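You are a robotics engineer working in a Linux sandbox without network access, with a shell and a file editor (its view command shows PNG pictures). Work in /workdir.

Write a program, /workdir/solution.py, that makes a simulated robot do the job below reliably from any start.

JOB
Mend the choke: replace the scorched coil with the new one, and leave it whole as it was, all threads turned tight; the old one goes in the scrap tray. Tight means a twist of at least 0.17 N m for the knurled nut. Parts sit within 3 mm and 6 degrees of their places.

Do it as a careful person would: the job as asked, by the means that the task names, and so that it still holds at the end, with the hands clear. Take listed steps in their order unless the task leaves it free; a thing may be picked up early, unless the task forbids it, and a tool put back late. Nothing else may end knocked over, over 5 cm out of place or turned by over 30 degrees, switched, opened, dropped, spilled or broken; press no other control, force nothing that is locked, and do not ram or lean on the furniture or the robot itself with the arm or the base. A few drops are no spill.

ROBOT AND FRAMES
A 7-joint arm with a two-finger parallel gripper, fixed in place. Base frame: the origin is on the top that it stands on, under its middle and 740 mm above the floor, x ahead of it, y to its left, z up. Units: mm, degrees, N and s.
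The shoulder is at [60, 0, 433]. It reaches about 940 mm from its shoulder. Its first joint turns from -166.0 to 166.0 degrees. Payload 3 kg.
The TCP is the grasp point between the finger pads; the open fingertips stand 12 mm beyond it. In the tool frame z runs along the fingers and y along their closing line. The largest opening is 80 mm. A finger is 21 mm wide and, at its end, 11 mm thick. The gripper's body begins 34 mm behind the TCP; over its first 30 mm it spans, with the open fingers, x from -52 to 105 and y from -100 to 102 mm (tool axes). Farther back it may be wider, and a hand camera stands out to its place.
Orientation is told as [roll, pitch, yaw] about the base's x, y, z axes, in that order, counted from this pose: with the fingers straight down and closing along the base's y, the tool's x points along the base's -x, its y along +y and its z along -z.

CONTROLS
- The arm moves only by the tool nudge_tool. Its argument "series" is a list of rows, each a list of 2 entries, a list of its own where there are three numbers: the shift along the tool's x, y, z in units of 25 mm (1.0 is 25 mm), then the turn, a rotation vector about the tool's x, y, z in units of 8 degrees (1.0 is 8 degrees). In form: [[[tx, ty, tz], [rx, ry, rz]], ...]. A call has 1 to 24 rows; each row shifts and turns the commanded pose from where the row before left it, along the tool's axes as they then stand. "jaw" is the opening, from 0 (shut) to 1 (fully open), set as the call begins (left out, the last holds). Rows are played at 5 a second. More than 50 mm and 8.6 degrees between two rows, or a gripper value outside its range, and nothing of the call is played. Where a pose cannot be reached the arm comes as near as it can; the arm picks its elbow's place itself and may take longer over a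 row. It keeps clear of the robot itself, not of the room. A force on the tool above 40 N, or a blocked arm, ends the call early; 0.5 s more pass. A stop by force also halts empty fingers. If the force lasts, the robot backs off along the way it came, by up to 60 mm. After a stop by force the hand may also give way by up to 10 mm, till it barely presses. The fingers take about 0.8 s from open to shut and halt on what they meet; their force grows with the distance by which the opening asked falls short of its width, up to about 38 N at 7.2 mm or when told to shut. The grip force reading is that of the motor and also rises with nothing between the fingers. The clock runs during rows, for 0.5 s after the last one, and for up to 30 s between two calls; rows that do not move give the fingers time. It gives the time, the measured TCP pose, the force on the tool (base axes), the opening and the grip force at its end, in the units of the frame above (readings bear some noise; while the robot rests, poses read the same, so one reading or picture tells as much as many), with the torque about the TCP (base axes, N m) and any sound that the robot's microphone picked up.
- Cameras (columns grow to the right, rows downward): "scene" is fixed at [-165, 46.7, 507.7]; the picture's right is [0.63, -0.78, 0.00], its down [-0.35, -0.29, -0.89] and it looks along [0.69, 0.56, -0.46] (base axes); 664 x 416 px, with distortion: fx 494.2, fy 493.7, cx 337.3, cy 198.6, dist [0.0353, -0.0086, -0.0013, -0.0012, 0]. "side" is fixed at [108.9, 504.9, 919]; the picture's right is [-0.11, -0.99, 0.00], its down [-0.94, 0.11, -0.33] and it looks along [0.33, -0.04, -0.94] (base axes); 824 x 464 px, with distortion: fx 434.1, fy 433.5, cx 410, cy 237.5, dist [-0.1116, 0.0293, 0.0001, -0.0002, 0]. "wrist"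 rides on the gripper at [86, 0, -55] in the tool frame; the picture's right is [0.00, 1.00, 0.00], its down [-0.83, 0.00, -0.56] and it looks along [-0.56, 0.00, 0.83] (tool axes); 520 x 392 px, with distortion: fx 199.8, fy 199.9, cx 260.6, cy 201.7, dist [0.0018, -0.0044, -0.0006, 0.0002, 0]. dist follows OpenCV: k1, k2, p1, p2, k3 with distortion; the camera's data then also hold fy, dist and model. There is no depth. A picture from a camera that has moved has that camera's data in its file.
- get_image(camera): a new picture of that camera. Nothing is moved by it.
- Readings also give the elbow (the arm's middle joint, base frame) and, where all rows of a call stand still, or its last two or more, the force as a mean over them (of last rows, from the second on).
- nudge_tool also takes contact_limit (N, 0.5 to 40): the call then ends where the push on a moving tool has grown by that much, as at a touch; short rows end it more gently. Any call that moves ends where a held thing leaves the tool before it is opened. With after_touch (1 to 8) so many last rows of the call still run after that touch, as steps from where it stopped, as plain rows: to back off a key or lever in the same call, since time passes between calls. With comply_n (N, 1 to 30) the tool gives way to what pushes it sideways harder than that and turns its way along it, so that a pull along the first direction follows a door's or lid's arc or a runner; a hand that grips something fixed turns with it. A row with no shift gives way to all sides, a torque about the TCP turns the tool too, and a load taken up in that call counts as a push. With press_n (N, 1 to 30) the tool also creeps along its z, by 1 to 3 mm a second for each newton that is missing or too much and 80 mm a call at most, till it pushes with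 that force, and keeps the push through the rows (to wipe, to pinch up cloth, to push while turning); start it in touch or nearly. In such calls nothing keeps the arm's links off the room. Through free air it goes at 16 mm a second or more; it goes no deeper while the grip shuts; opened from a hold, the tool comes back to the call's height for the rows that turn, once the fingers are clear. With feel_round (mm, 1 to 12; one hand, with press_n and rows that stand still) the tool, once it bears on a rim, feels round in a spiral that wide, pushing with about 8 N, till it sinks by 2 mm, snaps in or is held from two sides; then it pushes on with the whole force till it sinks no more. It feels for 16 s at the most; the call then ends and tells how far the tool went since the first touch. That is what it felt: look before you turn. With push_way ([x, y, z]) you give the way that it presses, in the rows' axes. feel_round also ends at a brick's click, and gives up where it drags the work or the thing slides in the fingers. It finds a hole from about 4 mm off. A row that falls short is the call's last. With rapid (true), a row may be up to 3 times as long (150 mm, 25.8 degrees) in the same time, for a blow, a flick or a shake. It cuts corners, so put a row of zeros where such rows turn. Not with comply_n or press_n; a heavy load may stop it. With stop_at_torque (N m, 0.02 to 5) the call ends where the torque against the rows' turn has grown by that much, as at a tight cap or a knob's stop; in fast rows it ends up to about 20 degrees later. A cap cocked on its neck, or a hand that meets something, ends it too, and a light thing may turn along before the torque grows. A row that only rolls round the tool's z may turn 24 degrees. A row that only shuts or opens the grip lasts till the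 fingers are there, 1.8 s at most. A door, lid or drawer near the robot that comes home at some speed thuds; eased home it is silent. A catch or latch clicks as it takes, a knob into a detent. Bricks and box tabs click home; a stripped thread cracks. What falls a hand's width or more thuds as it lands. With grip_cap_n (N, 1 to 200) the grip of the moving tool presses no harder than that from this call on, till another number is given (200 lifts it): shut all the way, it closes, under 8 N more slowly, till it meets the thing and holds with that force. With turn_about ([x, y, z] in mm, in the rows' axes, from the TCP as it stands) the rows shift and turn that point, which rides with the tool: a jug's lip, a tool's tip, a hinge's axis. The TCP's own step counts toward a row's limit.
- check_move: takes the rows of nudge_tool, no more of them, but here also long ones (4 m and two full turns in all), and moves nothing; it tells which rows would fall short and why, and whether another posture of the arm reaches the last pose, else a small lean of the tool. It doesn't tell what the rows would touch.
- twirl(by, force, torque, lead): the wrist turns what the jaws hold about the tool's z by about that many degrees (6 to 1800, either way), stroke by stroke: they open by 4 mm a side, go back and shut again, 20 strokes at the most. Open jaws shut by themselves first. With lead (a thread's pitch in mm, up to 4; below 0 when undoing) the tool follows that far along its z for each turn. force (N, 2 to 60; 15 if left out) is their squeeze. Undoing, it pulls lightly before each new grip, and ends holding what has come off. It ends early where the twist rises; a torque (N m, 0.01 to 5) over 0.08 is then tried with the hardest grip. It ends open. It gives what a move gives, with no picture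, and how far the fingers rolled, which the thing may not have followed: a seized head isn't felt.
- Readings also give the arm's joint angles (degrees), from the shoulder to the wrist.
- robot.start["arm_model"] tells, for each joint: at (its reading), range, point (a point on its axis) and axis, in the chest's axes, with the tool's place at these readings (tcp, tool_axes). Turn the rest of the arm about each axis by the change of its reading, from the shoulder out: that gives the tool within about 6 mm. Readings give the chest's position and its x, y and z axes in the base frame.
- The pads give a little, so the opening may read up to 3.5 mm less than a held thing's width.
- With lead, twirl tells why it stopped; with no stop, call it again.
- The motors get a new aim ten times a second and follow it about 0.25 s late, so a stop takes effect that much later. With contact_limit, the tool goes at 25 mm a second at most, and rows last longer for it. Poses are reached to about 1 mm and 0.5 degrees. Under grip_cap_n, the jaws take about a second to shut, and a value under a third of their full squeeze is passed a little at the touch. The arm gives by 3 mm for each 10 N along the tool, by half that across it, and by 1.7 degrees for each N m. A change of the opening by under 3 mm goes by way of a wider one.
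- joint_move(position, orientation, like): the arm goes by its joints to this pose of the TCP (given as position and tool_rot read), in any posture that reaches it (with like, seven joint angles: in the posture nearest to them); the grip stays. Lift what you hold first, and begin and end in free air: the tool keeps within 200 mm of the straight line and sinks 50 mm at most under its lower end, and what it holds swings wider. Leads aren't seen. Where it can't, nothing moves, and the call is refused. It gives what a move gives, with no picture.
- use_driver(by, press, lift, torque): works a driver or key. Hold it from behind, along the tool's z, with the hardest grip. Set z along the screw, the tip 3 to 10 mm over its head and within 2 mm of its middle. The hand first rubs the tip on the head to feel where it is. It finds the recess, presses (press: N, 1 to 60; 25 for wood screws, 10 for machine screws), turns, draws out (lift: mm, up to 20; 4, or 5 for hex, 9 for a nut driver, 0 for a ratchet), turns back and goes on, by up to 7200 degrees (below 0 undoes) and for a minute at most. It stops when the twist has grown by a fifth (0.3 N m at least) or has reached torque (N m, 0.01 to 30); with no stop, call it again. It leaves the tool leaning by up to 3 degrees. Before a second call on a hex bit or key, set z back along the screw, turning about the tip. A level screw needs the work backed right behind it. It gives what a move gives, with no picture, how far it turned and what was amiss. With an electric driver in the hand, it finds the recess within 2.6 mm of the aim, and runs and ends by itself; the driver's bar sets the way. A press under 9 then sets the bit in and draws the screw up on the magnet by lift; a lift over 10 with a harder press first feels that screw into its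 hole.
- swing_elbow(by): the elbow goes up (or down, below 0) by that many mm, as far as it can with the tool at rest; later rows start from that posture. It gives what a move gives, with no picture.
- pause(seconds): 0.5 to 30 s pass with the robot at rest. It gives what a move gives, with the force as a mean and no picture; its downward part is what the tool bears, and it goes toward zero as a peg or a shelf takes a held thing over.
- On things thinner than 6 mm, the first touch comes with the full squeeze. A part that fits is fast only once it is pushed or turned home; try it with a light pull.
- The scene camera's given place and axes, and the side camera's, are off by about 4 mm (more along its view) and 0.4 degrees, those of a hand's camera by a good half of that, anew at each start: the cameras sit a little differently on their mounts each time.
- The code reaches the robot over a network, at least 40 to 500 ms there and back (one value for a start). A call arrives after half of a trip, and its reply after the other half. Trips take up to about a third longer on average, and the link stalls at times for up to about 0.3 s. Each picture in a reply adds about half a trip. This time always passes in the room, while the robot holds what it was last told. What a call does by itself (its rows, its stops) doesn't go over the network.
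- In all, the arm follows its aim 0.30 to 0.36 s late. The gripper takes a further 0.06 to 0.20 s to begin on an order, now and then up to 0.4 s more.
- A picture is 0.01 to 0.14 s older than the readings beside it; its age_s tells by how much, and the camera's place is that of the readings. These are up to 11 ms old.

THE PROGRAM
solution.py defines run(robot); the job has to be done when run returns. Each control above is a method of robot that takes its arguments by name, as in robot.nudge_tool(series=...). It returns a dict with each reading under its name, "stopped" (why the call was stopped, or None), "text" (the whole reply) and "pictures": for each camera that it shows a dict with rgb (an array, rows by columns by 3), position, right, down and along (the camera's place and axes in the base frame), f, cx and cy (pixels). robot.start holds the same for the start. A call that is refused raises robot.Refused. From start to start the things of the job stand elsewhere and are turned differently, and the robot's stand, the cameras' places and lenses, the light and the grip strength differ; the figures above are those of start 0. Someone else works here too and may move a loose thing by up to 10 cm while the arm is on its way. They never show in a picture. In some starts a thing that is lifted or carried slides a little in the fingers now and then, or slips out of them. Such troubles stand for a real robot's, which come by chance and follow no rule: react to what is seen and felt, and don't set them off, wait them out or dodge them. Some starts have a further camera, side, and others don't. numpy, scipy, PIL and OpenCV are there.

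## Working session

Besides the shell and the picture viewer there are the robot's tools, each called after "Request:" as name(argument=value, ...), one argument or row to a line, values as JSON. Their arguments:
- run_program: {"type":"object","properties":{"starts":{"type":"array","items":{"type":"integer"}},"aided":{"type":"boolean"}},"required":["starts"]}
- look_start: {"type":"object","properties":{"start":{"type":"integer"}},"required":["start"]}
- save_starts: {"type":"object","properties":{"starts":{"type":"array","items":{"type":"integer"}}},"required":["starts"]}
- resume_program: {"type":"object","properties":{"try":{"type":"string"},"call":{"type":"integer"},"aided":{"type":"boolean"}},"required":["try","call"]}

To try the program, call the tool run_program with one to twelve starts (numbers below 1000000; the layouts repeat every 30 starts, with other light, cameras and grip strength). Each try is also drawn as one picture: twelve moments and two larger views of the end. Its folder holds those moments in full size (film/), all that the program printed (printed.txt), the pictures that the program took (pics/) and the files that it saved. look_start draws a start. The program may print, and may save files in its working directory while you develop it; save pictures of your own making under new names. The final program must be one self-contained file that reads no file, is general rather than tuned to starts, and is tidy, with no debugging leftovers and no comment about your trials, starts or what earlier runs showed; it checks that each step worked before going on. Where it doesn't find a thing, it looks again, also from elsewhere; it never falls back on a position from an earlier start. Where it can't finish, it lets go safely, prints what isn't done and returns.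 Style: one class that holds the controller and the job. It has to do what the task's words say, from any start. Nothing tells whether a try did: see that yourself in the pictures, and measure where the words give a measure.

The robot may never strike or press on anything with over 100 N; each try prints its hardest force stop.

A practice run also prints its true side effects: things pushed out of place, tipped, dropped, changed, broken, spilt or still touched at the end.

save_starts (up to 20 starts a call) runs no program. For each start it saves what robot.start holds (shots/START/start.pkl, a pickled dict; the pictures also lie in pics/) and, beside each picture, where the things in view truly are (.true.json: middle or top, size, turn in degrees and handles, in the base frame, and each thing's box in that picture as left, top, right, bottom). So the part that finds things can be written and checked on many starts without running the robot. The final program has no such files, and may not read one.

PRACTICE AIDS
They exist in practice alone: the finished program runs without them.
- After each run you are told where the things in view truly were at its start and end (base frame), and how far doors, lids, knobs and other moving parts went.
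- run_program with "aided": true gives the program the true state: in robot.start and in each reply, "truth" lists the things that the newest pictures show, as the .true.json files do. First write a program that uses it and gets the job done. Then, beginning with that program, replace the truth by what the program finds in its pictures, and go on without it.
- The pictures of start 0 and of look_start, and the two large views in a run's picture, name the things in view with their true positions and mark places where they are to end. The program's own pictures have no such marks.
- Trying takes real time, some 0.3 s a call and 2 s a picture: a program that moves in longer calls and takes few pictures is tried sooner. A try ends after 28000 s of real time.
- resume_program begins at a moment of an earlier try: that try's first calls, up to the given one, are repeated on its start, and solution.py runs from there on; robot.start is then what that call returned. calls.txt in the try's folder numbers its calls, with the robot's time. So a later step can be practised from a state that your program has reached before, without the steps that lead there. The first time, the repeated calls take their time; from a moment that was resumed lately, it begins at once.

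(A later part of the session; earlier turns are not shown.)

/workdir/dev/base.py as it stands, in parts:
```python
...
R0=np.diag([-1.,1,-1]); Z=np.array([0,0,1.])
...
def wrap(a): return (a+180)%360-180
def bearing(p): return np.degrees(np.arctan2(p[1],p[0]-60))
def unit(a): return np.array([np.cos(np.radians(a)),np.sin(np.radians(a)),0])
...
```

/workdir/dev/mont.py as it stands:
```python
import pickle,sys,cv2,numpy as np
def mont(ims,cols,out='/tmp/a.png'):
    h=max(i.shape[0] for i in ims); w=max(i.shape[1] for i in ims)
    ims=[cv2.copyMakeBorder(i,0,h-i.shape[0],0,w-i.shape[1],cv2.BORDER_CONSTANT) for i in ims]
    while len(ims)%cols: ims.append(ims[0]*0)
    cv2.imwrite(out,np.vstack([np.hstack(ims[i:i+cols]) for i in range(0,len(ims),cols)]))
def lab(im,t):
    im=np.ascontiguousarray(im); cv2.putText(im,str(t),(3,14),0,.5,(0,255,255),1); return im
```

```bash
cd /workdir
cat > dev/ortho.py <<'E'
import sys; sys.path.insert(0,'/workdir/dev')
from mont import *
from base import *
def proj(P,X):
    q=(X-P['position'])@np.array([P['right'],P['down'],P['along']]).T
    x,y=q[...,0]/q[...,2],q[...,1]/q[...,2]; r=x*x+y*y; k=P['dist']; g=1+k[0]*r+k[1]*r*r
    return np.stack([P['f']*(x*g+2*k[2]*x*y+k[3]*(r+2*x*x))+P['cx'],P['fy']*(y*g+k[2]*(r+2*y*y)+2*k[3]*x*y)+P['cy']],-1)
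def ortho(P,c,yaw,z,w,h,res):
    a,b=np.meshgrid(np.arange(-w,w,res),np.arange(h,-h,-res))
    X=np.array([c[0],c[1],z])+a[...,None]*unit(yaw)+b[...,None]*unit(yaw+90)
    uv=proj(P,X).astype(np.float32)
    return cv2.remap(np.ascontiguousarray(P['rgb'][...,::-1]),uv[...,0],uv[...,1],cv2.INTER_CUBIC)
def grid(im,res,step):
    im=im.copy(); h,w=im.shape[:2]; s=step/res
    for x in np.arange(w/2%s,w,s):
        for y in np.arange(h/2%s,h,s): im[int(y):int(y)+2,int(x):int(x)+2]=(255,0,255) if abs(x-w/2)>1 and abs(y-h/2)>1 else (0,255,255)
    return im
E
python3 - <<'E'
import sys; sys.path.insert(0,'/workdir/dev')
from ortho import *
for run in ['007_start7','008_start7','006_start16','006_start1']:
    L=pickle.load(open(f'runs/{run}/log.pkl','rb'))
    A=[];b=[]
    for r in L:
        P=r['pictures']['wrist']; R=Rot.from_euler('xyz',r['tool_rot'],degrees=True).as_matrix()@R0
        A.append(np.hstack([R[:,:],np.eye(3)[:,:2]])); b.append(P['position']-r['position'])
    x=np.linalg.lstsq(np.vstack(A),np.hstack(b),rcond=None)[0]; print(run,x,(np.vstack(A)@x-np.hstack(b)).reshape(-1,3).std(0))
L=pickle.load(open('runs/007_start7/log.pkl','rb'))
c=[668.3,-38.3]
ims=[grid(ortho(L[38]['pictures']['wrist'],c,-140,5,135,60,.3),.3,10),grid(ortho(L[38]['pictures']['wrist'],c,-140,67,135,60,.3),.3,10),
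 grid(ortho(L[13]['pictures']['wrist'],c,-140,91,135,40,.3),.3,10),grid(ortho(L[19]['pictures']['wrist'],c,-140,81,135,40,.3),.3,10),grid(ortho(L[7]['pictures']['wrist'],c,-140,101,135,40,.3),.3,10),grid(ortho(L[17]['pictures']['wrist'],[441,0],0,10,135,40,.3),.3,10)]
mont(ims,2)
E
```

```text
007_start7 [ 85.65  -0.02 -55.24   0.51  -0.19] [0.15 0.15 0.2 ]
008_start7 [ 85.67  -0.04 -55.31   0.5   -0.13] [0.24 0.14 0.21]
006_start16 [ 85.61  -0.06 -55.19   0.6   -0.07] [0.12 0.12 0.21]
006_start1 [ 85.72  -0.   -55.21   0.37   0.39] [0.16 0.18 0.15]
```

View /tmp/a.png

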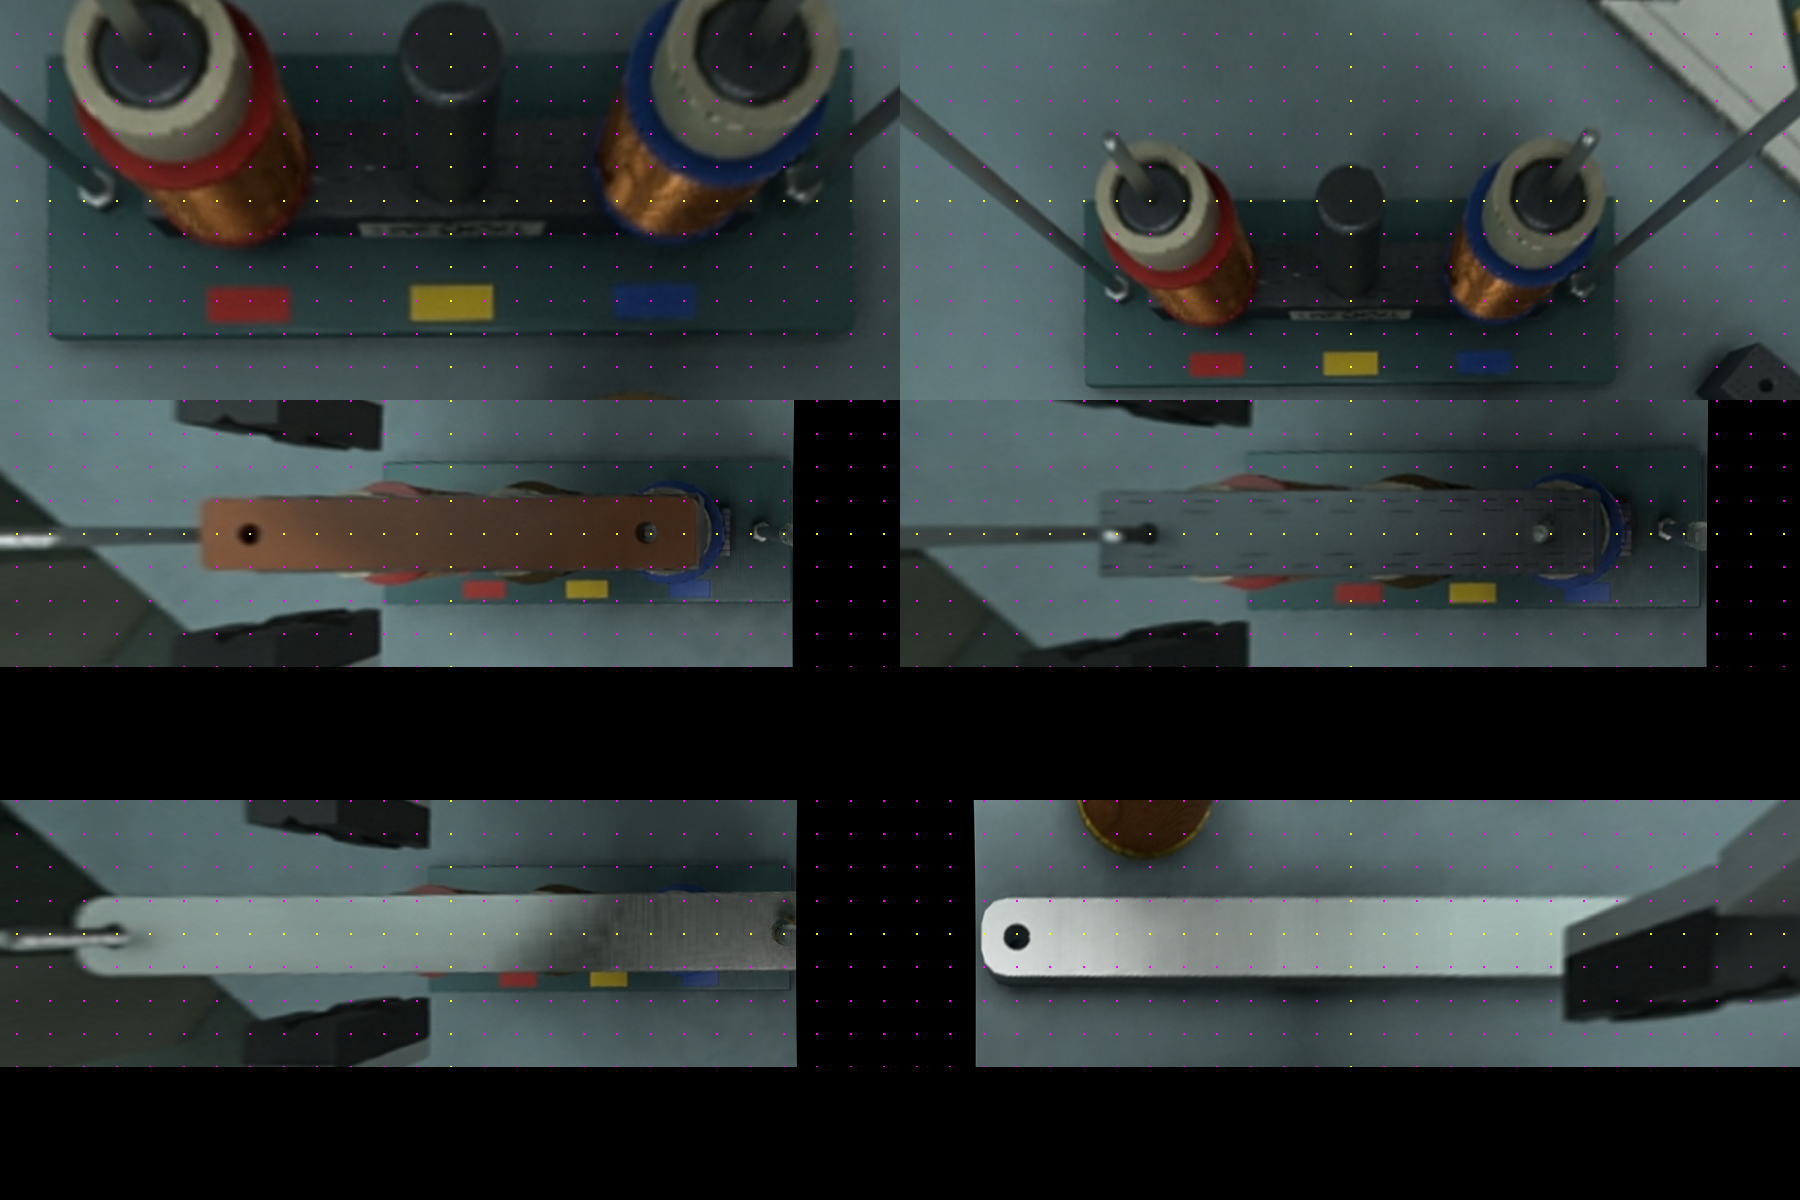

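```bash
cd /workdir; ls; cat dev/base.py; cat dev/ortho.py dev/mont.py; ls runs
```

```text
dev
pics
runs
shots
solution.py
start0
summ.py
import numpy as np, pickle, time
from scipy.spatial.transform import Rotation as Rot
np.set_printoptions(suppress=True,precision=2,linewidth=200)
R0=np.diag([-1.,1,-1]); Z=np.array([0,0,1.])
STILL=[[0,0,0],[0,0,0]]
def down(yaw,pitch=0): return Rot.from_euler('z',yaw,degrees=True).as_matrix()@Rot.from_euler('y',pitch,degrees=True).as_matrix()@R0
def wrap(a): return (a+180)%360-180
def bearing(p): return np.degrees(np.arctan2(p[1],p[0]-60))
def unit(a): return np.array([np.cos(np.radians(a)),np.sin(np.radians(a)),0])
def rotv(v): return Rot.from_rotvec(v,degrees=True).as_matrix()
class J:
    def __init__(s,robot):
        s.r=robot; s.last=robot.start; s.log=[]; s.f=open('log.txt','w'); s.t0=time.time(); s.sync()
    def say(s,*a): print(*a,file=s.f,flush=True)
    def pose(s):
        return np.array(s.last['position'],float), Rot.from_euler('xyz',s.last['tool_rot'],degrees=True).as_matrix()@R0
    def sync(s):
        s.p,s.R=s.pose(); q=s.last['joint angles']; y=s.last['tool_rot'][2]
        g=bearing(s.p)-q[6]; s.yaw=g+wrap(y-g)
    def show(s,tag):
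        q,Q=s.pose(); l=s.last
        std=('clock','position','tool_rot','force','torque','opening','gripper_force','joint angles','elbow','joints allow','chest','mean force')
        ex=[x for x in l['text'].split('\n') if not x.startswith(std)]
        s.say(f"{l['clock']:6.1f} {time.time()-s.t0:5.0f}",tag,q,round(l['tool_rot'][2]),'e',(q-s.p).round(1),Rot.from_matrix(Q@s.R.T).as_rotvec(degrees=True).round(1),'F',l.get('mean force',l['force']),'T',l['torque'],'op',l['opening'],round(l['gripper_force']),'j',[round(l['joint angles'][i]) for i in (2,3,6)],l['stopped'] or '',ex or '')
    def plan(s,p,yaw,step=45):
        p=np.array(p,float); d=p-s.p; dy=yaw-s.yaw
        fix=Rot.from_matrix(s.R.T@down(s.yaw)).as_rotvec(degrees=True)
        pure=np.linalg.norm(d)<1e-6 and np.linalg.norm(fix)<1e-6
        n=int(max(1,np.ceil(np.linalg.norm(d)/step),np.ceil(abs(dy)/(24 if pure else 8.3)-1e-9)))
        out=[]
        for i in range(n):
            Rn=down(s.yaw+dy*(i+1)/n)
            out.append([(s.R.T@d/n/25).round(5).tolist(),(Rot.from_matrix(s.R.T@Rn).as_rotvec(degrees=True)/8).round(5).tolist()]); s.R=Rn
        s.p=p; s.yaw=yaw
        return out
    def play(s,rows,tag='',**k):
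        while rows:
            s.last=s.r.nudge_tool(series=rows[:24],**k); rows=rows[24:]
            if s.last['stopped']: break
        s.show(tag+str(k or ''))
        if s.last['stopped']: s.sync()
        return s.last
    def go(s,p,yaw=None,step=45,still=0,**k):
        return s.play(s.plan(p,s.yaw if yaw is None else yaw,step)+[STILL]*still,'go',**k)
    def call(s,name,**k):
        s.last=getattr(s.r,name)(**k); s.show(name+str(k)); s.sync(); return s.last
    def snap(s,cam='wrist',names=(),tag=''):
        r=s.r.get_image(camera=cam)
        s.log.append({**s.last,**r,'tag':tag}); pickle.dump(s.log,open('log.pkl','wb'))
        for t in r.get('truth',[]):
            if t['name'] in names: s.say('    TRUTH',t['name'],t['centre'],t['yaw'],t['tilt'])
        return r
    def fz(s): return s.last.get('mean force',s.last['force'])[2]
def frame(truth):
    T={t['name']:t for t in truth if 'centre' in t}
    c=np.array(T['choke core']['centre']); yaw=T['choke core']['yaw']
    a=np.radians(yaw); u=np.array([np.cos(a),np.sin(a),0]); v=np.array([-u[1],u[0],0])
    c[2]=0
    return T,c,yaw,u,v
import sys; sys.path.insert(0,'/workdir/dev')
from mont import *
from base import *
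def proj(P,X):
    q=(X-P['position'])@np.array([P['right'],P['down'],P['along']]).T
    x,y=q[...,0]/q[...,2],q[...,1]/q[...,2]; r=x*x+y*y; k=P['dist']; g=1+k[0]*r+k[1]*r*r
    return np.stack([P['f']*(x*g+2*k[2]*x*y+k[3]*(r+2*x*x))+P['cx'],P['fy']*(y*g+k[2]*(r+2*y*y)+2*k[3]*x*y)+P['cy']],-1)
def ortho(P,c,yaw,z,w,h,res):
    a,b=np.meshgrid(np.arange(-w,w,res),np.arange(h,-h,-res))
    X=np.array([c[0],c[1],z])+a[...,None]*unit(yaw)+b[...,None]*unit(yaw+90)
    uv=proj(P,X).astype(np.float32)
    return cv2.remap(np.ascontiguousarray(P['rgb'][...,::-1]),uv[...,0],uv[...,1],cv2.INTER_CUBIC)
def grid(im,res,step):
    im=im.copy(); h,w=im.shape[:2]; s=step/res
    for x in np.arange(w/2%s,w,s):
        for y in np.arange(h/2%s,h,s): im[int(y):int(y)+2,int(x):int(x)+2]=(255,0,255) if abs(x-w/2)>1 and abs(y-h/2)>1 else (0,255,255)
    return im
import pickle,sys,cv2,numpy as np
def mont(ims,cols,out='/tmp/a.png'):
    h=max(i.shape[0] for i in ims); w=max(i.shape[1] for i in ims)
    ims=[cv2.copyMakeBorder(i,0,h-i.shape[0],0,w-i.shape[1],cv2.BORDER_CONSTANT) for i in ims]
    while len(ims)%cols: ims.append(ims[0]*0)
    cv2.imwrite(out,np.vstack([np.hstack(ims[i:i+cols]) for i in range(0,len(ims),cols)]))
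def lab(im,t):
    im=np.ascontiguousarray(im); cv2.putText(im,str(t),(3,14),0,.5,(0,255,255),1); return im
003_start0
004_start0
005_start0
006_start1
006_start16
006_start4
006_start7
007_start7
008_start7
009_start7
010_start13
010_start17
010_start26
010_start7
```

```bash
cd /workdir; cat solution.py | tail -n 120; cat shots/0/pics/000_scene.true.json | head -c 5000
```

```text
import numpy as np, pickle, time
from scipy.spatial.transform import Rotation as Rot
np.set_printoptions(suppress=True,precision=2,linewidth=200)
R0=np.diag([-1.,1,-1]); Z=np.array([0,0,1.])
STILL=[[0,0,0],[0,0,0]]
def down(yaw,pitch=0): return Rot.from_euler('z',yaw,degrees=True).as_matrix()@Rot.from_euler('y',pitch,degrees=True).as_matrix()@R0
def wrap(a): return (a+180)%360-180
def bearing(p): return np.degrees(np.arctan2(p[1],p[0]-60))
def unit(a): return np.array([np.cos(np.radians(a)),np.sin(np.radians(a)),0])
def rotv(v): return Rot.from_rotvec(v,degrees=True).as_matrix()
class J:
    def __init__(s,robot):
        s.r=robot; s.last=robot.start; s.log=[]; s.f=open('log.txt','w'); s.t0=time.time(); s.sync()
    def say(s,*a): print(*a,file=s.f,flush=True)
    def pose(s):
        return np.array(s.last['position'],float), Rot.from_euler('xyz',s.last['tool_rot'],degrees=True).as_matrix()@R0
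    def sync(s):
        s.p,s.R=s.pose(); q=s.last['joint angles']; y=s.last['tool_rot'][2]
        g=bearing(s.p)-q[6]; s.yaw=g+wrap(y-g)
    def show(s,tag):
        q,Q=s.pose(); l=s.last
        std=('clock','position','tool_rot','force','torque','opening','gripper_force','joint angles','elbow','joints allow','chest','mean force')
        ex=[x for x in l['text'].split('\n') if not x.startswith(std)]
        s.say(f"{l['clock']:6.1f} {time.time()-s.t0:5.0f}",tag,q,round(l['tool_rot'][2]),'e',(q-s.p).round(1),Rot.from_matrix(Q@s.R.T).as_rotvec(degrees=True).round(1),'F',l.get('mean force',l['force']),'T',l['torque'],'op',l['opening'],round(l['gripper_force']),'j',[round(l['joint angles'][i]) for i in (2,3,6)],l['stopped'] or '',ex or '')
    def plan(s,p,yaw,step=45):
        p=np.array(p,float); d=p-s.p; dy=yaw-s.yaw
        fix=Rot.from_matrix(s.R.T@down(s.yaw)).as_rotvec(degrees=True)
        pure=np.linalg.norm(d)<1e-6 and np.linalg.norm(fix)<1e-6
        n=int(max(1,np.ceil(np.linalg.norm(d)/step),np.ceil(abs(dy)/(24 if pure else 8.3)-1e-9)))
        out=[]
        for i in range(n):
            Rn=down(s.yaw+dy*(i+1)/n)
            out.append([(s.R.T@d/n/25).round(5).tolist(),(Rot.from_matrix(s.R.T@Rn).as_rotvec(degrees=True)/8).round(5).tolist()]); s.R=Rn
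        s.p=p; s.yaw=yaw
        return out
    def play(s,rows,tag='',**k):
        while rows:
            s.last=s.r.nudge_tool(series=rows[:24],**k); rows=rows[24:]
            if s.last['stopped']: break
        s.show(tag+str(k or ''))
        if s.last['stopped']: s.sync()
        return s.last
    def go(s,p,yaw=None,step=45,still=0,**k):
        return s.play(s.plan(p,s.yaw if yaw is None else yaw,step)+[STILL]*still,'go',**k)
    def call(s,name,**k):
        s.last=getattr(s.r,name)(**k); s.show(name+str(k)); s.sync(); return s.last
    def snap(s,cam='wrist',names=(),tag=''):
        r=s.r.get_image(camera=cam)
        s.log.append({**s.last,**r,'tag':tag}); pickle.dump(s.log,open('log.pkl','wb'))
        for t in r.get('truth',[]):
            if t['name'] in names: s.say('    TRUTH',t['name'],t['centre'],t['yaw'],t['tilt'])
        return r
    def fz(s): return s.last.get('mean force',s.last['force'])[2]
def frame(truth):
    T={t['name']:t for t in truth if 'centre' in t}
    c=np.array(T['choke core']['centre']); yaw=T['choke core']['yaw']
    a=np.radians(yaw); u=np.array([np.cos(a),np.sin(a),0]); v=np.array([-u[1],u[0],0])
    c[2]=0
    return T,c,yaw,u,v
def run(robot):
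    j=J(robot); show=j.show; quiet=lambda t:None
    T,c,yaw,u,v=frame(robot.start['truth'])
    mode={669:0,565:1,546:2,590:3}[int(c[0])]
    nuts=sorted({tuple(t['centre']) for t in robot.start['truth'] if t['name']=='knurled nut'},key=lambda n:np.hypot(n[0]-60,n[1]))
    A,B=[np.array(n)*[1,1,0] for n in nuts]
    j.show=quiet
    j.go([*j.p[:2],350]); j.go(c+Z*350,bearing(c))
    def at(n):
        j.go(j.p*[1,1,0]+Z*max(150,j.p[2]),jaw=.45); j.go(n+Z*150,bearing(n)+45); j.go(n+Z*116.5,step=15); j.play([STILL]*2,jaw=0)
    def ny():
        r=j.snap(); return min((t for t in r['truth'] if t['name']=='knurled nut'),key=lambda t:np.linalg.norm(t['centre']-j.p))['yaw']
    def creep(step,n,every=3):
        out=[]
        for i in range(n):
            j.play(j.plan(j.p,j.yaw-step)); out.append(j.last['torque'][2])
            if 'sound' in j.last['text'] or j.last['stopped']: out.append(j.last['text'].split('\n')[-1])
            if i%every==every-1: out.append(f"[{j.last['tool_rot'][2]}:{ny():.0f} {j.last['opening']}]")
        j.say('creep',step,*out)
    def tw(**k):
        j.show=show; j.call('twirl',**k); j.show=quiet; j.say('nut',ny())
    at(A); j.say('nut',ny(),j.last['tool_rot'])
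    if mode==0:
        creep(2,24); creep(0,3); creep(-2,12); creep(2,12)
    if mode==1:
        creep(-8,6); at(B); creep(-8,6)
        at(A); tw(by=360,force=20,torque=.25,lead=1); at(B); tw(by=360,force=20,torque=.25,lead=1)
        at(A); creep(-1,12); creep(1,18)
    if mode==2:
        creep(-1,12); creep(1,24)
        for t in (.2,.3,.4):
            j.show=show; j.play(j.plan(j.p,j.yaw+10)); j.play(sum([j.plan(j.p,j.yaw-1.5) for i in range(20)],[]),stop_at_torque=t); j.show=quiet; j.say(ny())
    if mode==3:
        for t in (.3,.5,.8,1.5): tw(by=90,force=40,torque=t,lead=1)
        j.play([STILL]*2,jaw=0); creep(-1,12)
    j.go(j.p+Z*60,jaw=.5)
    print('done')
{"time_s": 0.0, "things": [{"name": "choke core", "centre": [577.0, 536.0, 57.0], "size": [240.0, 84.0, 113.0], "yaw": -103.0, "tilt": 0, "foot_top_z": [0.0, 113.0], "box": [329, 168, 438, 252]}, {"name": "red choke coil", "centre": [590.0, 595.0, 39.0], "size": [44.0, 44.0, 34.0], "yaw": -103.0, "tilt": 0, "foot_top_z": [22.0, 56.0], "box": [351, 184, 372, 206]}, {"name": "spacer ring", "centre": [590.0, 595.0, 62.0], "size": [34.0, 34.0, 11.0], "yaw": -103.0, "tilt": 0, "foot_top_z": [56.0, 67.0], "box": [353, 183, 368, 190]}, {"name": "new coil", "centre": [278.0, 371.0, 17.0], "size": [44.0, 44.0, 34.0], "yaw": -122.0, "tilt": 0, "foot_top_z": [0.0, 34.0], "box": [341, 309, 373, 348]}, {"name": "spacer ring", "centre": [577.0, 536.0, 62.0], "size": [34.0, 34.0, 11.0], "yaw": -103.0, "tilt": 0, "foot_top_z": [56.0, 67.0], "box": [373, 192, 388, 201]}, {"name": "blue choke coil", "centre": [563.0, 478.0, 39.0], "size": [44.0, 44.0, 34.0], "yaw": -103.0, "tilt": 0, "foot_top_z": [22.0, 56.0], "box": [390, 204, 414, 230]}, {"name": "spacer ring", "centre": [563.0, 478.0, 62.0], "size": [34.0, 34.0, 11.0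], "yaw": -103.0, "tilt": 0, "foot_top_z": [56.0, 67.0], "box": [394, 203, 411, 213]}, {"name": "iron yoke", "centre": [577.0, 536.0, 74.0], "size": [150.0, 26.0, 14.0], "yaw": -103.0, "tilt": 0, "foot_top_z": [67.0, 81.0], "box": [352, 175, 413, 208]}, {"name": "insulating bar", "centre": [577.0, 536.0, 86.0], "size": [150.0, 22.0, 10.0], "yaw": -103.0, "tilt": 0, "foot_top_z": [81.0, 91.0], "box": [354, 172, 410, 201]}, {"name": "clamp bar", "centre": [577.0, 536.0, 96.0], "size": [226.0, 24.0, 10.0], "yaw": -103.0, "tilt": 0, "foot_top_z": [91.0, 101.0], "box": [343, 159, 427, 203]}, {"name": "knurled nut", "centre": [599.0, 636.0, 111.0], "size": [25.0, 25.0, 20.0], "yaw": -103.0, "tilt": 0, "foot_top_z": [101.0, 121.0], "box": [343, 150, 355, 162]}, {"name": "knurled nut", "centre": [554.0, 437.0, 111.0], "size": [25.0, 25.0, 20.0], "yaw": -103.0, "tilt": 0, "foot_top_z": [101.0, 121.0], "box": [414, 183, 428, 197]}, {"name": "scorched coil", "centre": [577.0, 536.0, 39.0], "size": [44.0, 44.0, 34.0], "yaw": -103.0, "tilt": 0, "foot_top_z": [22.0, 56.0], "box": [370, 194, 392, 217]}, {"name": "scrap tray", "top": [372.0, 254.0, 4.0], "size": [110.0, 110.0], "yaw": 44.0}, {"name": "scrap tray", "centre": [372.0, 254.0, 15.0], "size": [120.0, 120.0, 30.0], "yaw": 44.0, "tilt": 0, "foot_top_z": [0.0, 30.0], "box": [411, 294, 520, 371]}]}
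```

View /workdir/start0/pics/000_scene.png

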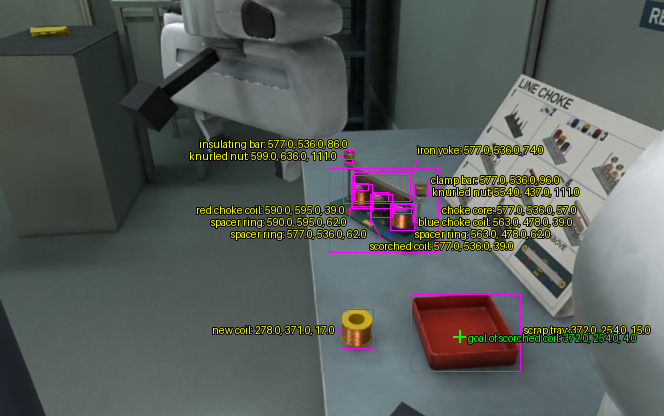

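View /workdir/start0/pics/000_wrist.png

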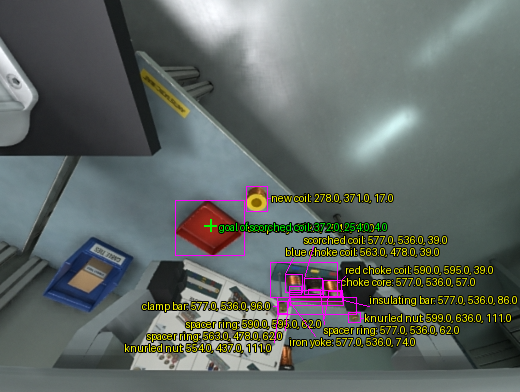

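View /workdir/start0/pics/000_side.png

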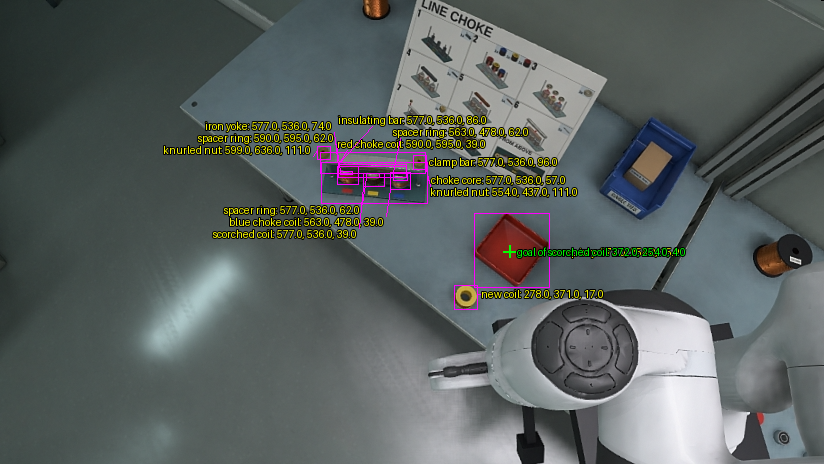

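```bash
cd /workdir; cat > dev/lay.py <<'E'
import pickle,json,numpy as np,sys
sys.path.insert(0,'dev')
from ortho import *
def truth(i):
    T={}
    for c in ('scene','side','wrist'):
        for t in json.load(open(f'/workdir/shots/{i}/pics/000_{c}.true.json'))['things']:
            if 'centre' in t: T.setdefault(t['name'],t); T.setdefault(c,set()).add(t['name'])
    return T
if __name__=='__main__':
  for i in range(30):
    S=pickle.load(open(f'shots/{i}/start.pkl','rb')); T=truth(i)
    f=lambda n:(lambda c:f"({c[0]:4.0f},{c[1]:4.0f}) r{np.hypot(c[0]-60,c[1]):3.0f} b{bearing(c):4.0f}")(T[n]['centre'])
    vis=lambda c:''.join(k if n in T.get(c,()) else '-' for k,n in zip('KNT',('choke core','new coil','scrap tray')))
    print(i,'K',f('choke core'),'yaw-b %4.0f'%wrap(T['choke core']['yaw']-bearing(T['choke core']['centre'])),'N',f('new coil'),'T',f('scrap tray'),'tcp',np.round(S['position']),vis('scene'),vis('side'),vis('wrist'),np.round(S['pictures']['scene']['position']))
E
python3 dev/lay.py; python3 - <<'E'
import sys; sys.path.insert(0,'/workdir/dev')
from lay import *
ims=[]
for i in range(30):
    S=pickle.load(open(f'/workdir/shots/{i}/start.pkl','rb'))
    ims.append(lab(cv2.resize(S['pictures']['scene']['rgb'][...,::-1],(400,250),interpolation=cv2.INTER_AREA),i))
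mont(ims,5)
E
```

```text
0 K ( 577, 536) r745 b  46 yaw-b -149 N ( 278, 371) r430 b  60 T ( 372, 254) r402 b  39 tcp [121. 381. 334.] KNT KNT KNT [-165.   47.  508.]
1 K ( 507, 514) r681 b  49 yaw-b  160 N ( 313, 358) r438 b  55 T ( 389, 220) r396 b  34 tcp [182. 502. 290.] KNT KNT KNT [ 695. 1468.  600.]Traceback (most recent call last):
  File "/workdir/dev/lay.py", line 15, in <module>
    print(i,'K',f('choke core'),'yaw-b %4.0f'%wrap(T['choke core']['yaw']-bearing(T['choke core']['centre'])),'N',f('new coil'),'T',f('scrap tray'),'tcp',np.round(S['position']),vis('scene'),vis('side'),vis('wrist'),np.round(S['pictures']['scene']['position']))
                                                                                                                                    ~^^^^^^^^^^^^^^
  File "/workdir/dev/lay.py", line 13, in <lambda>
    f=lambda n:(lambda c:f"({c[0]:4.0f},{c[1]:4.0f}) r{np.hypot(c[0]-60,c[1]):3.0f} b{bearing(c):4.0f}")(T[n]['centre'])
                                                                                                         ~^^^
KeyError: 'scrap tray'
```

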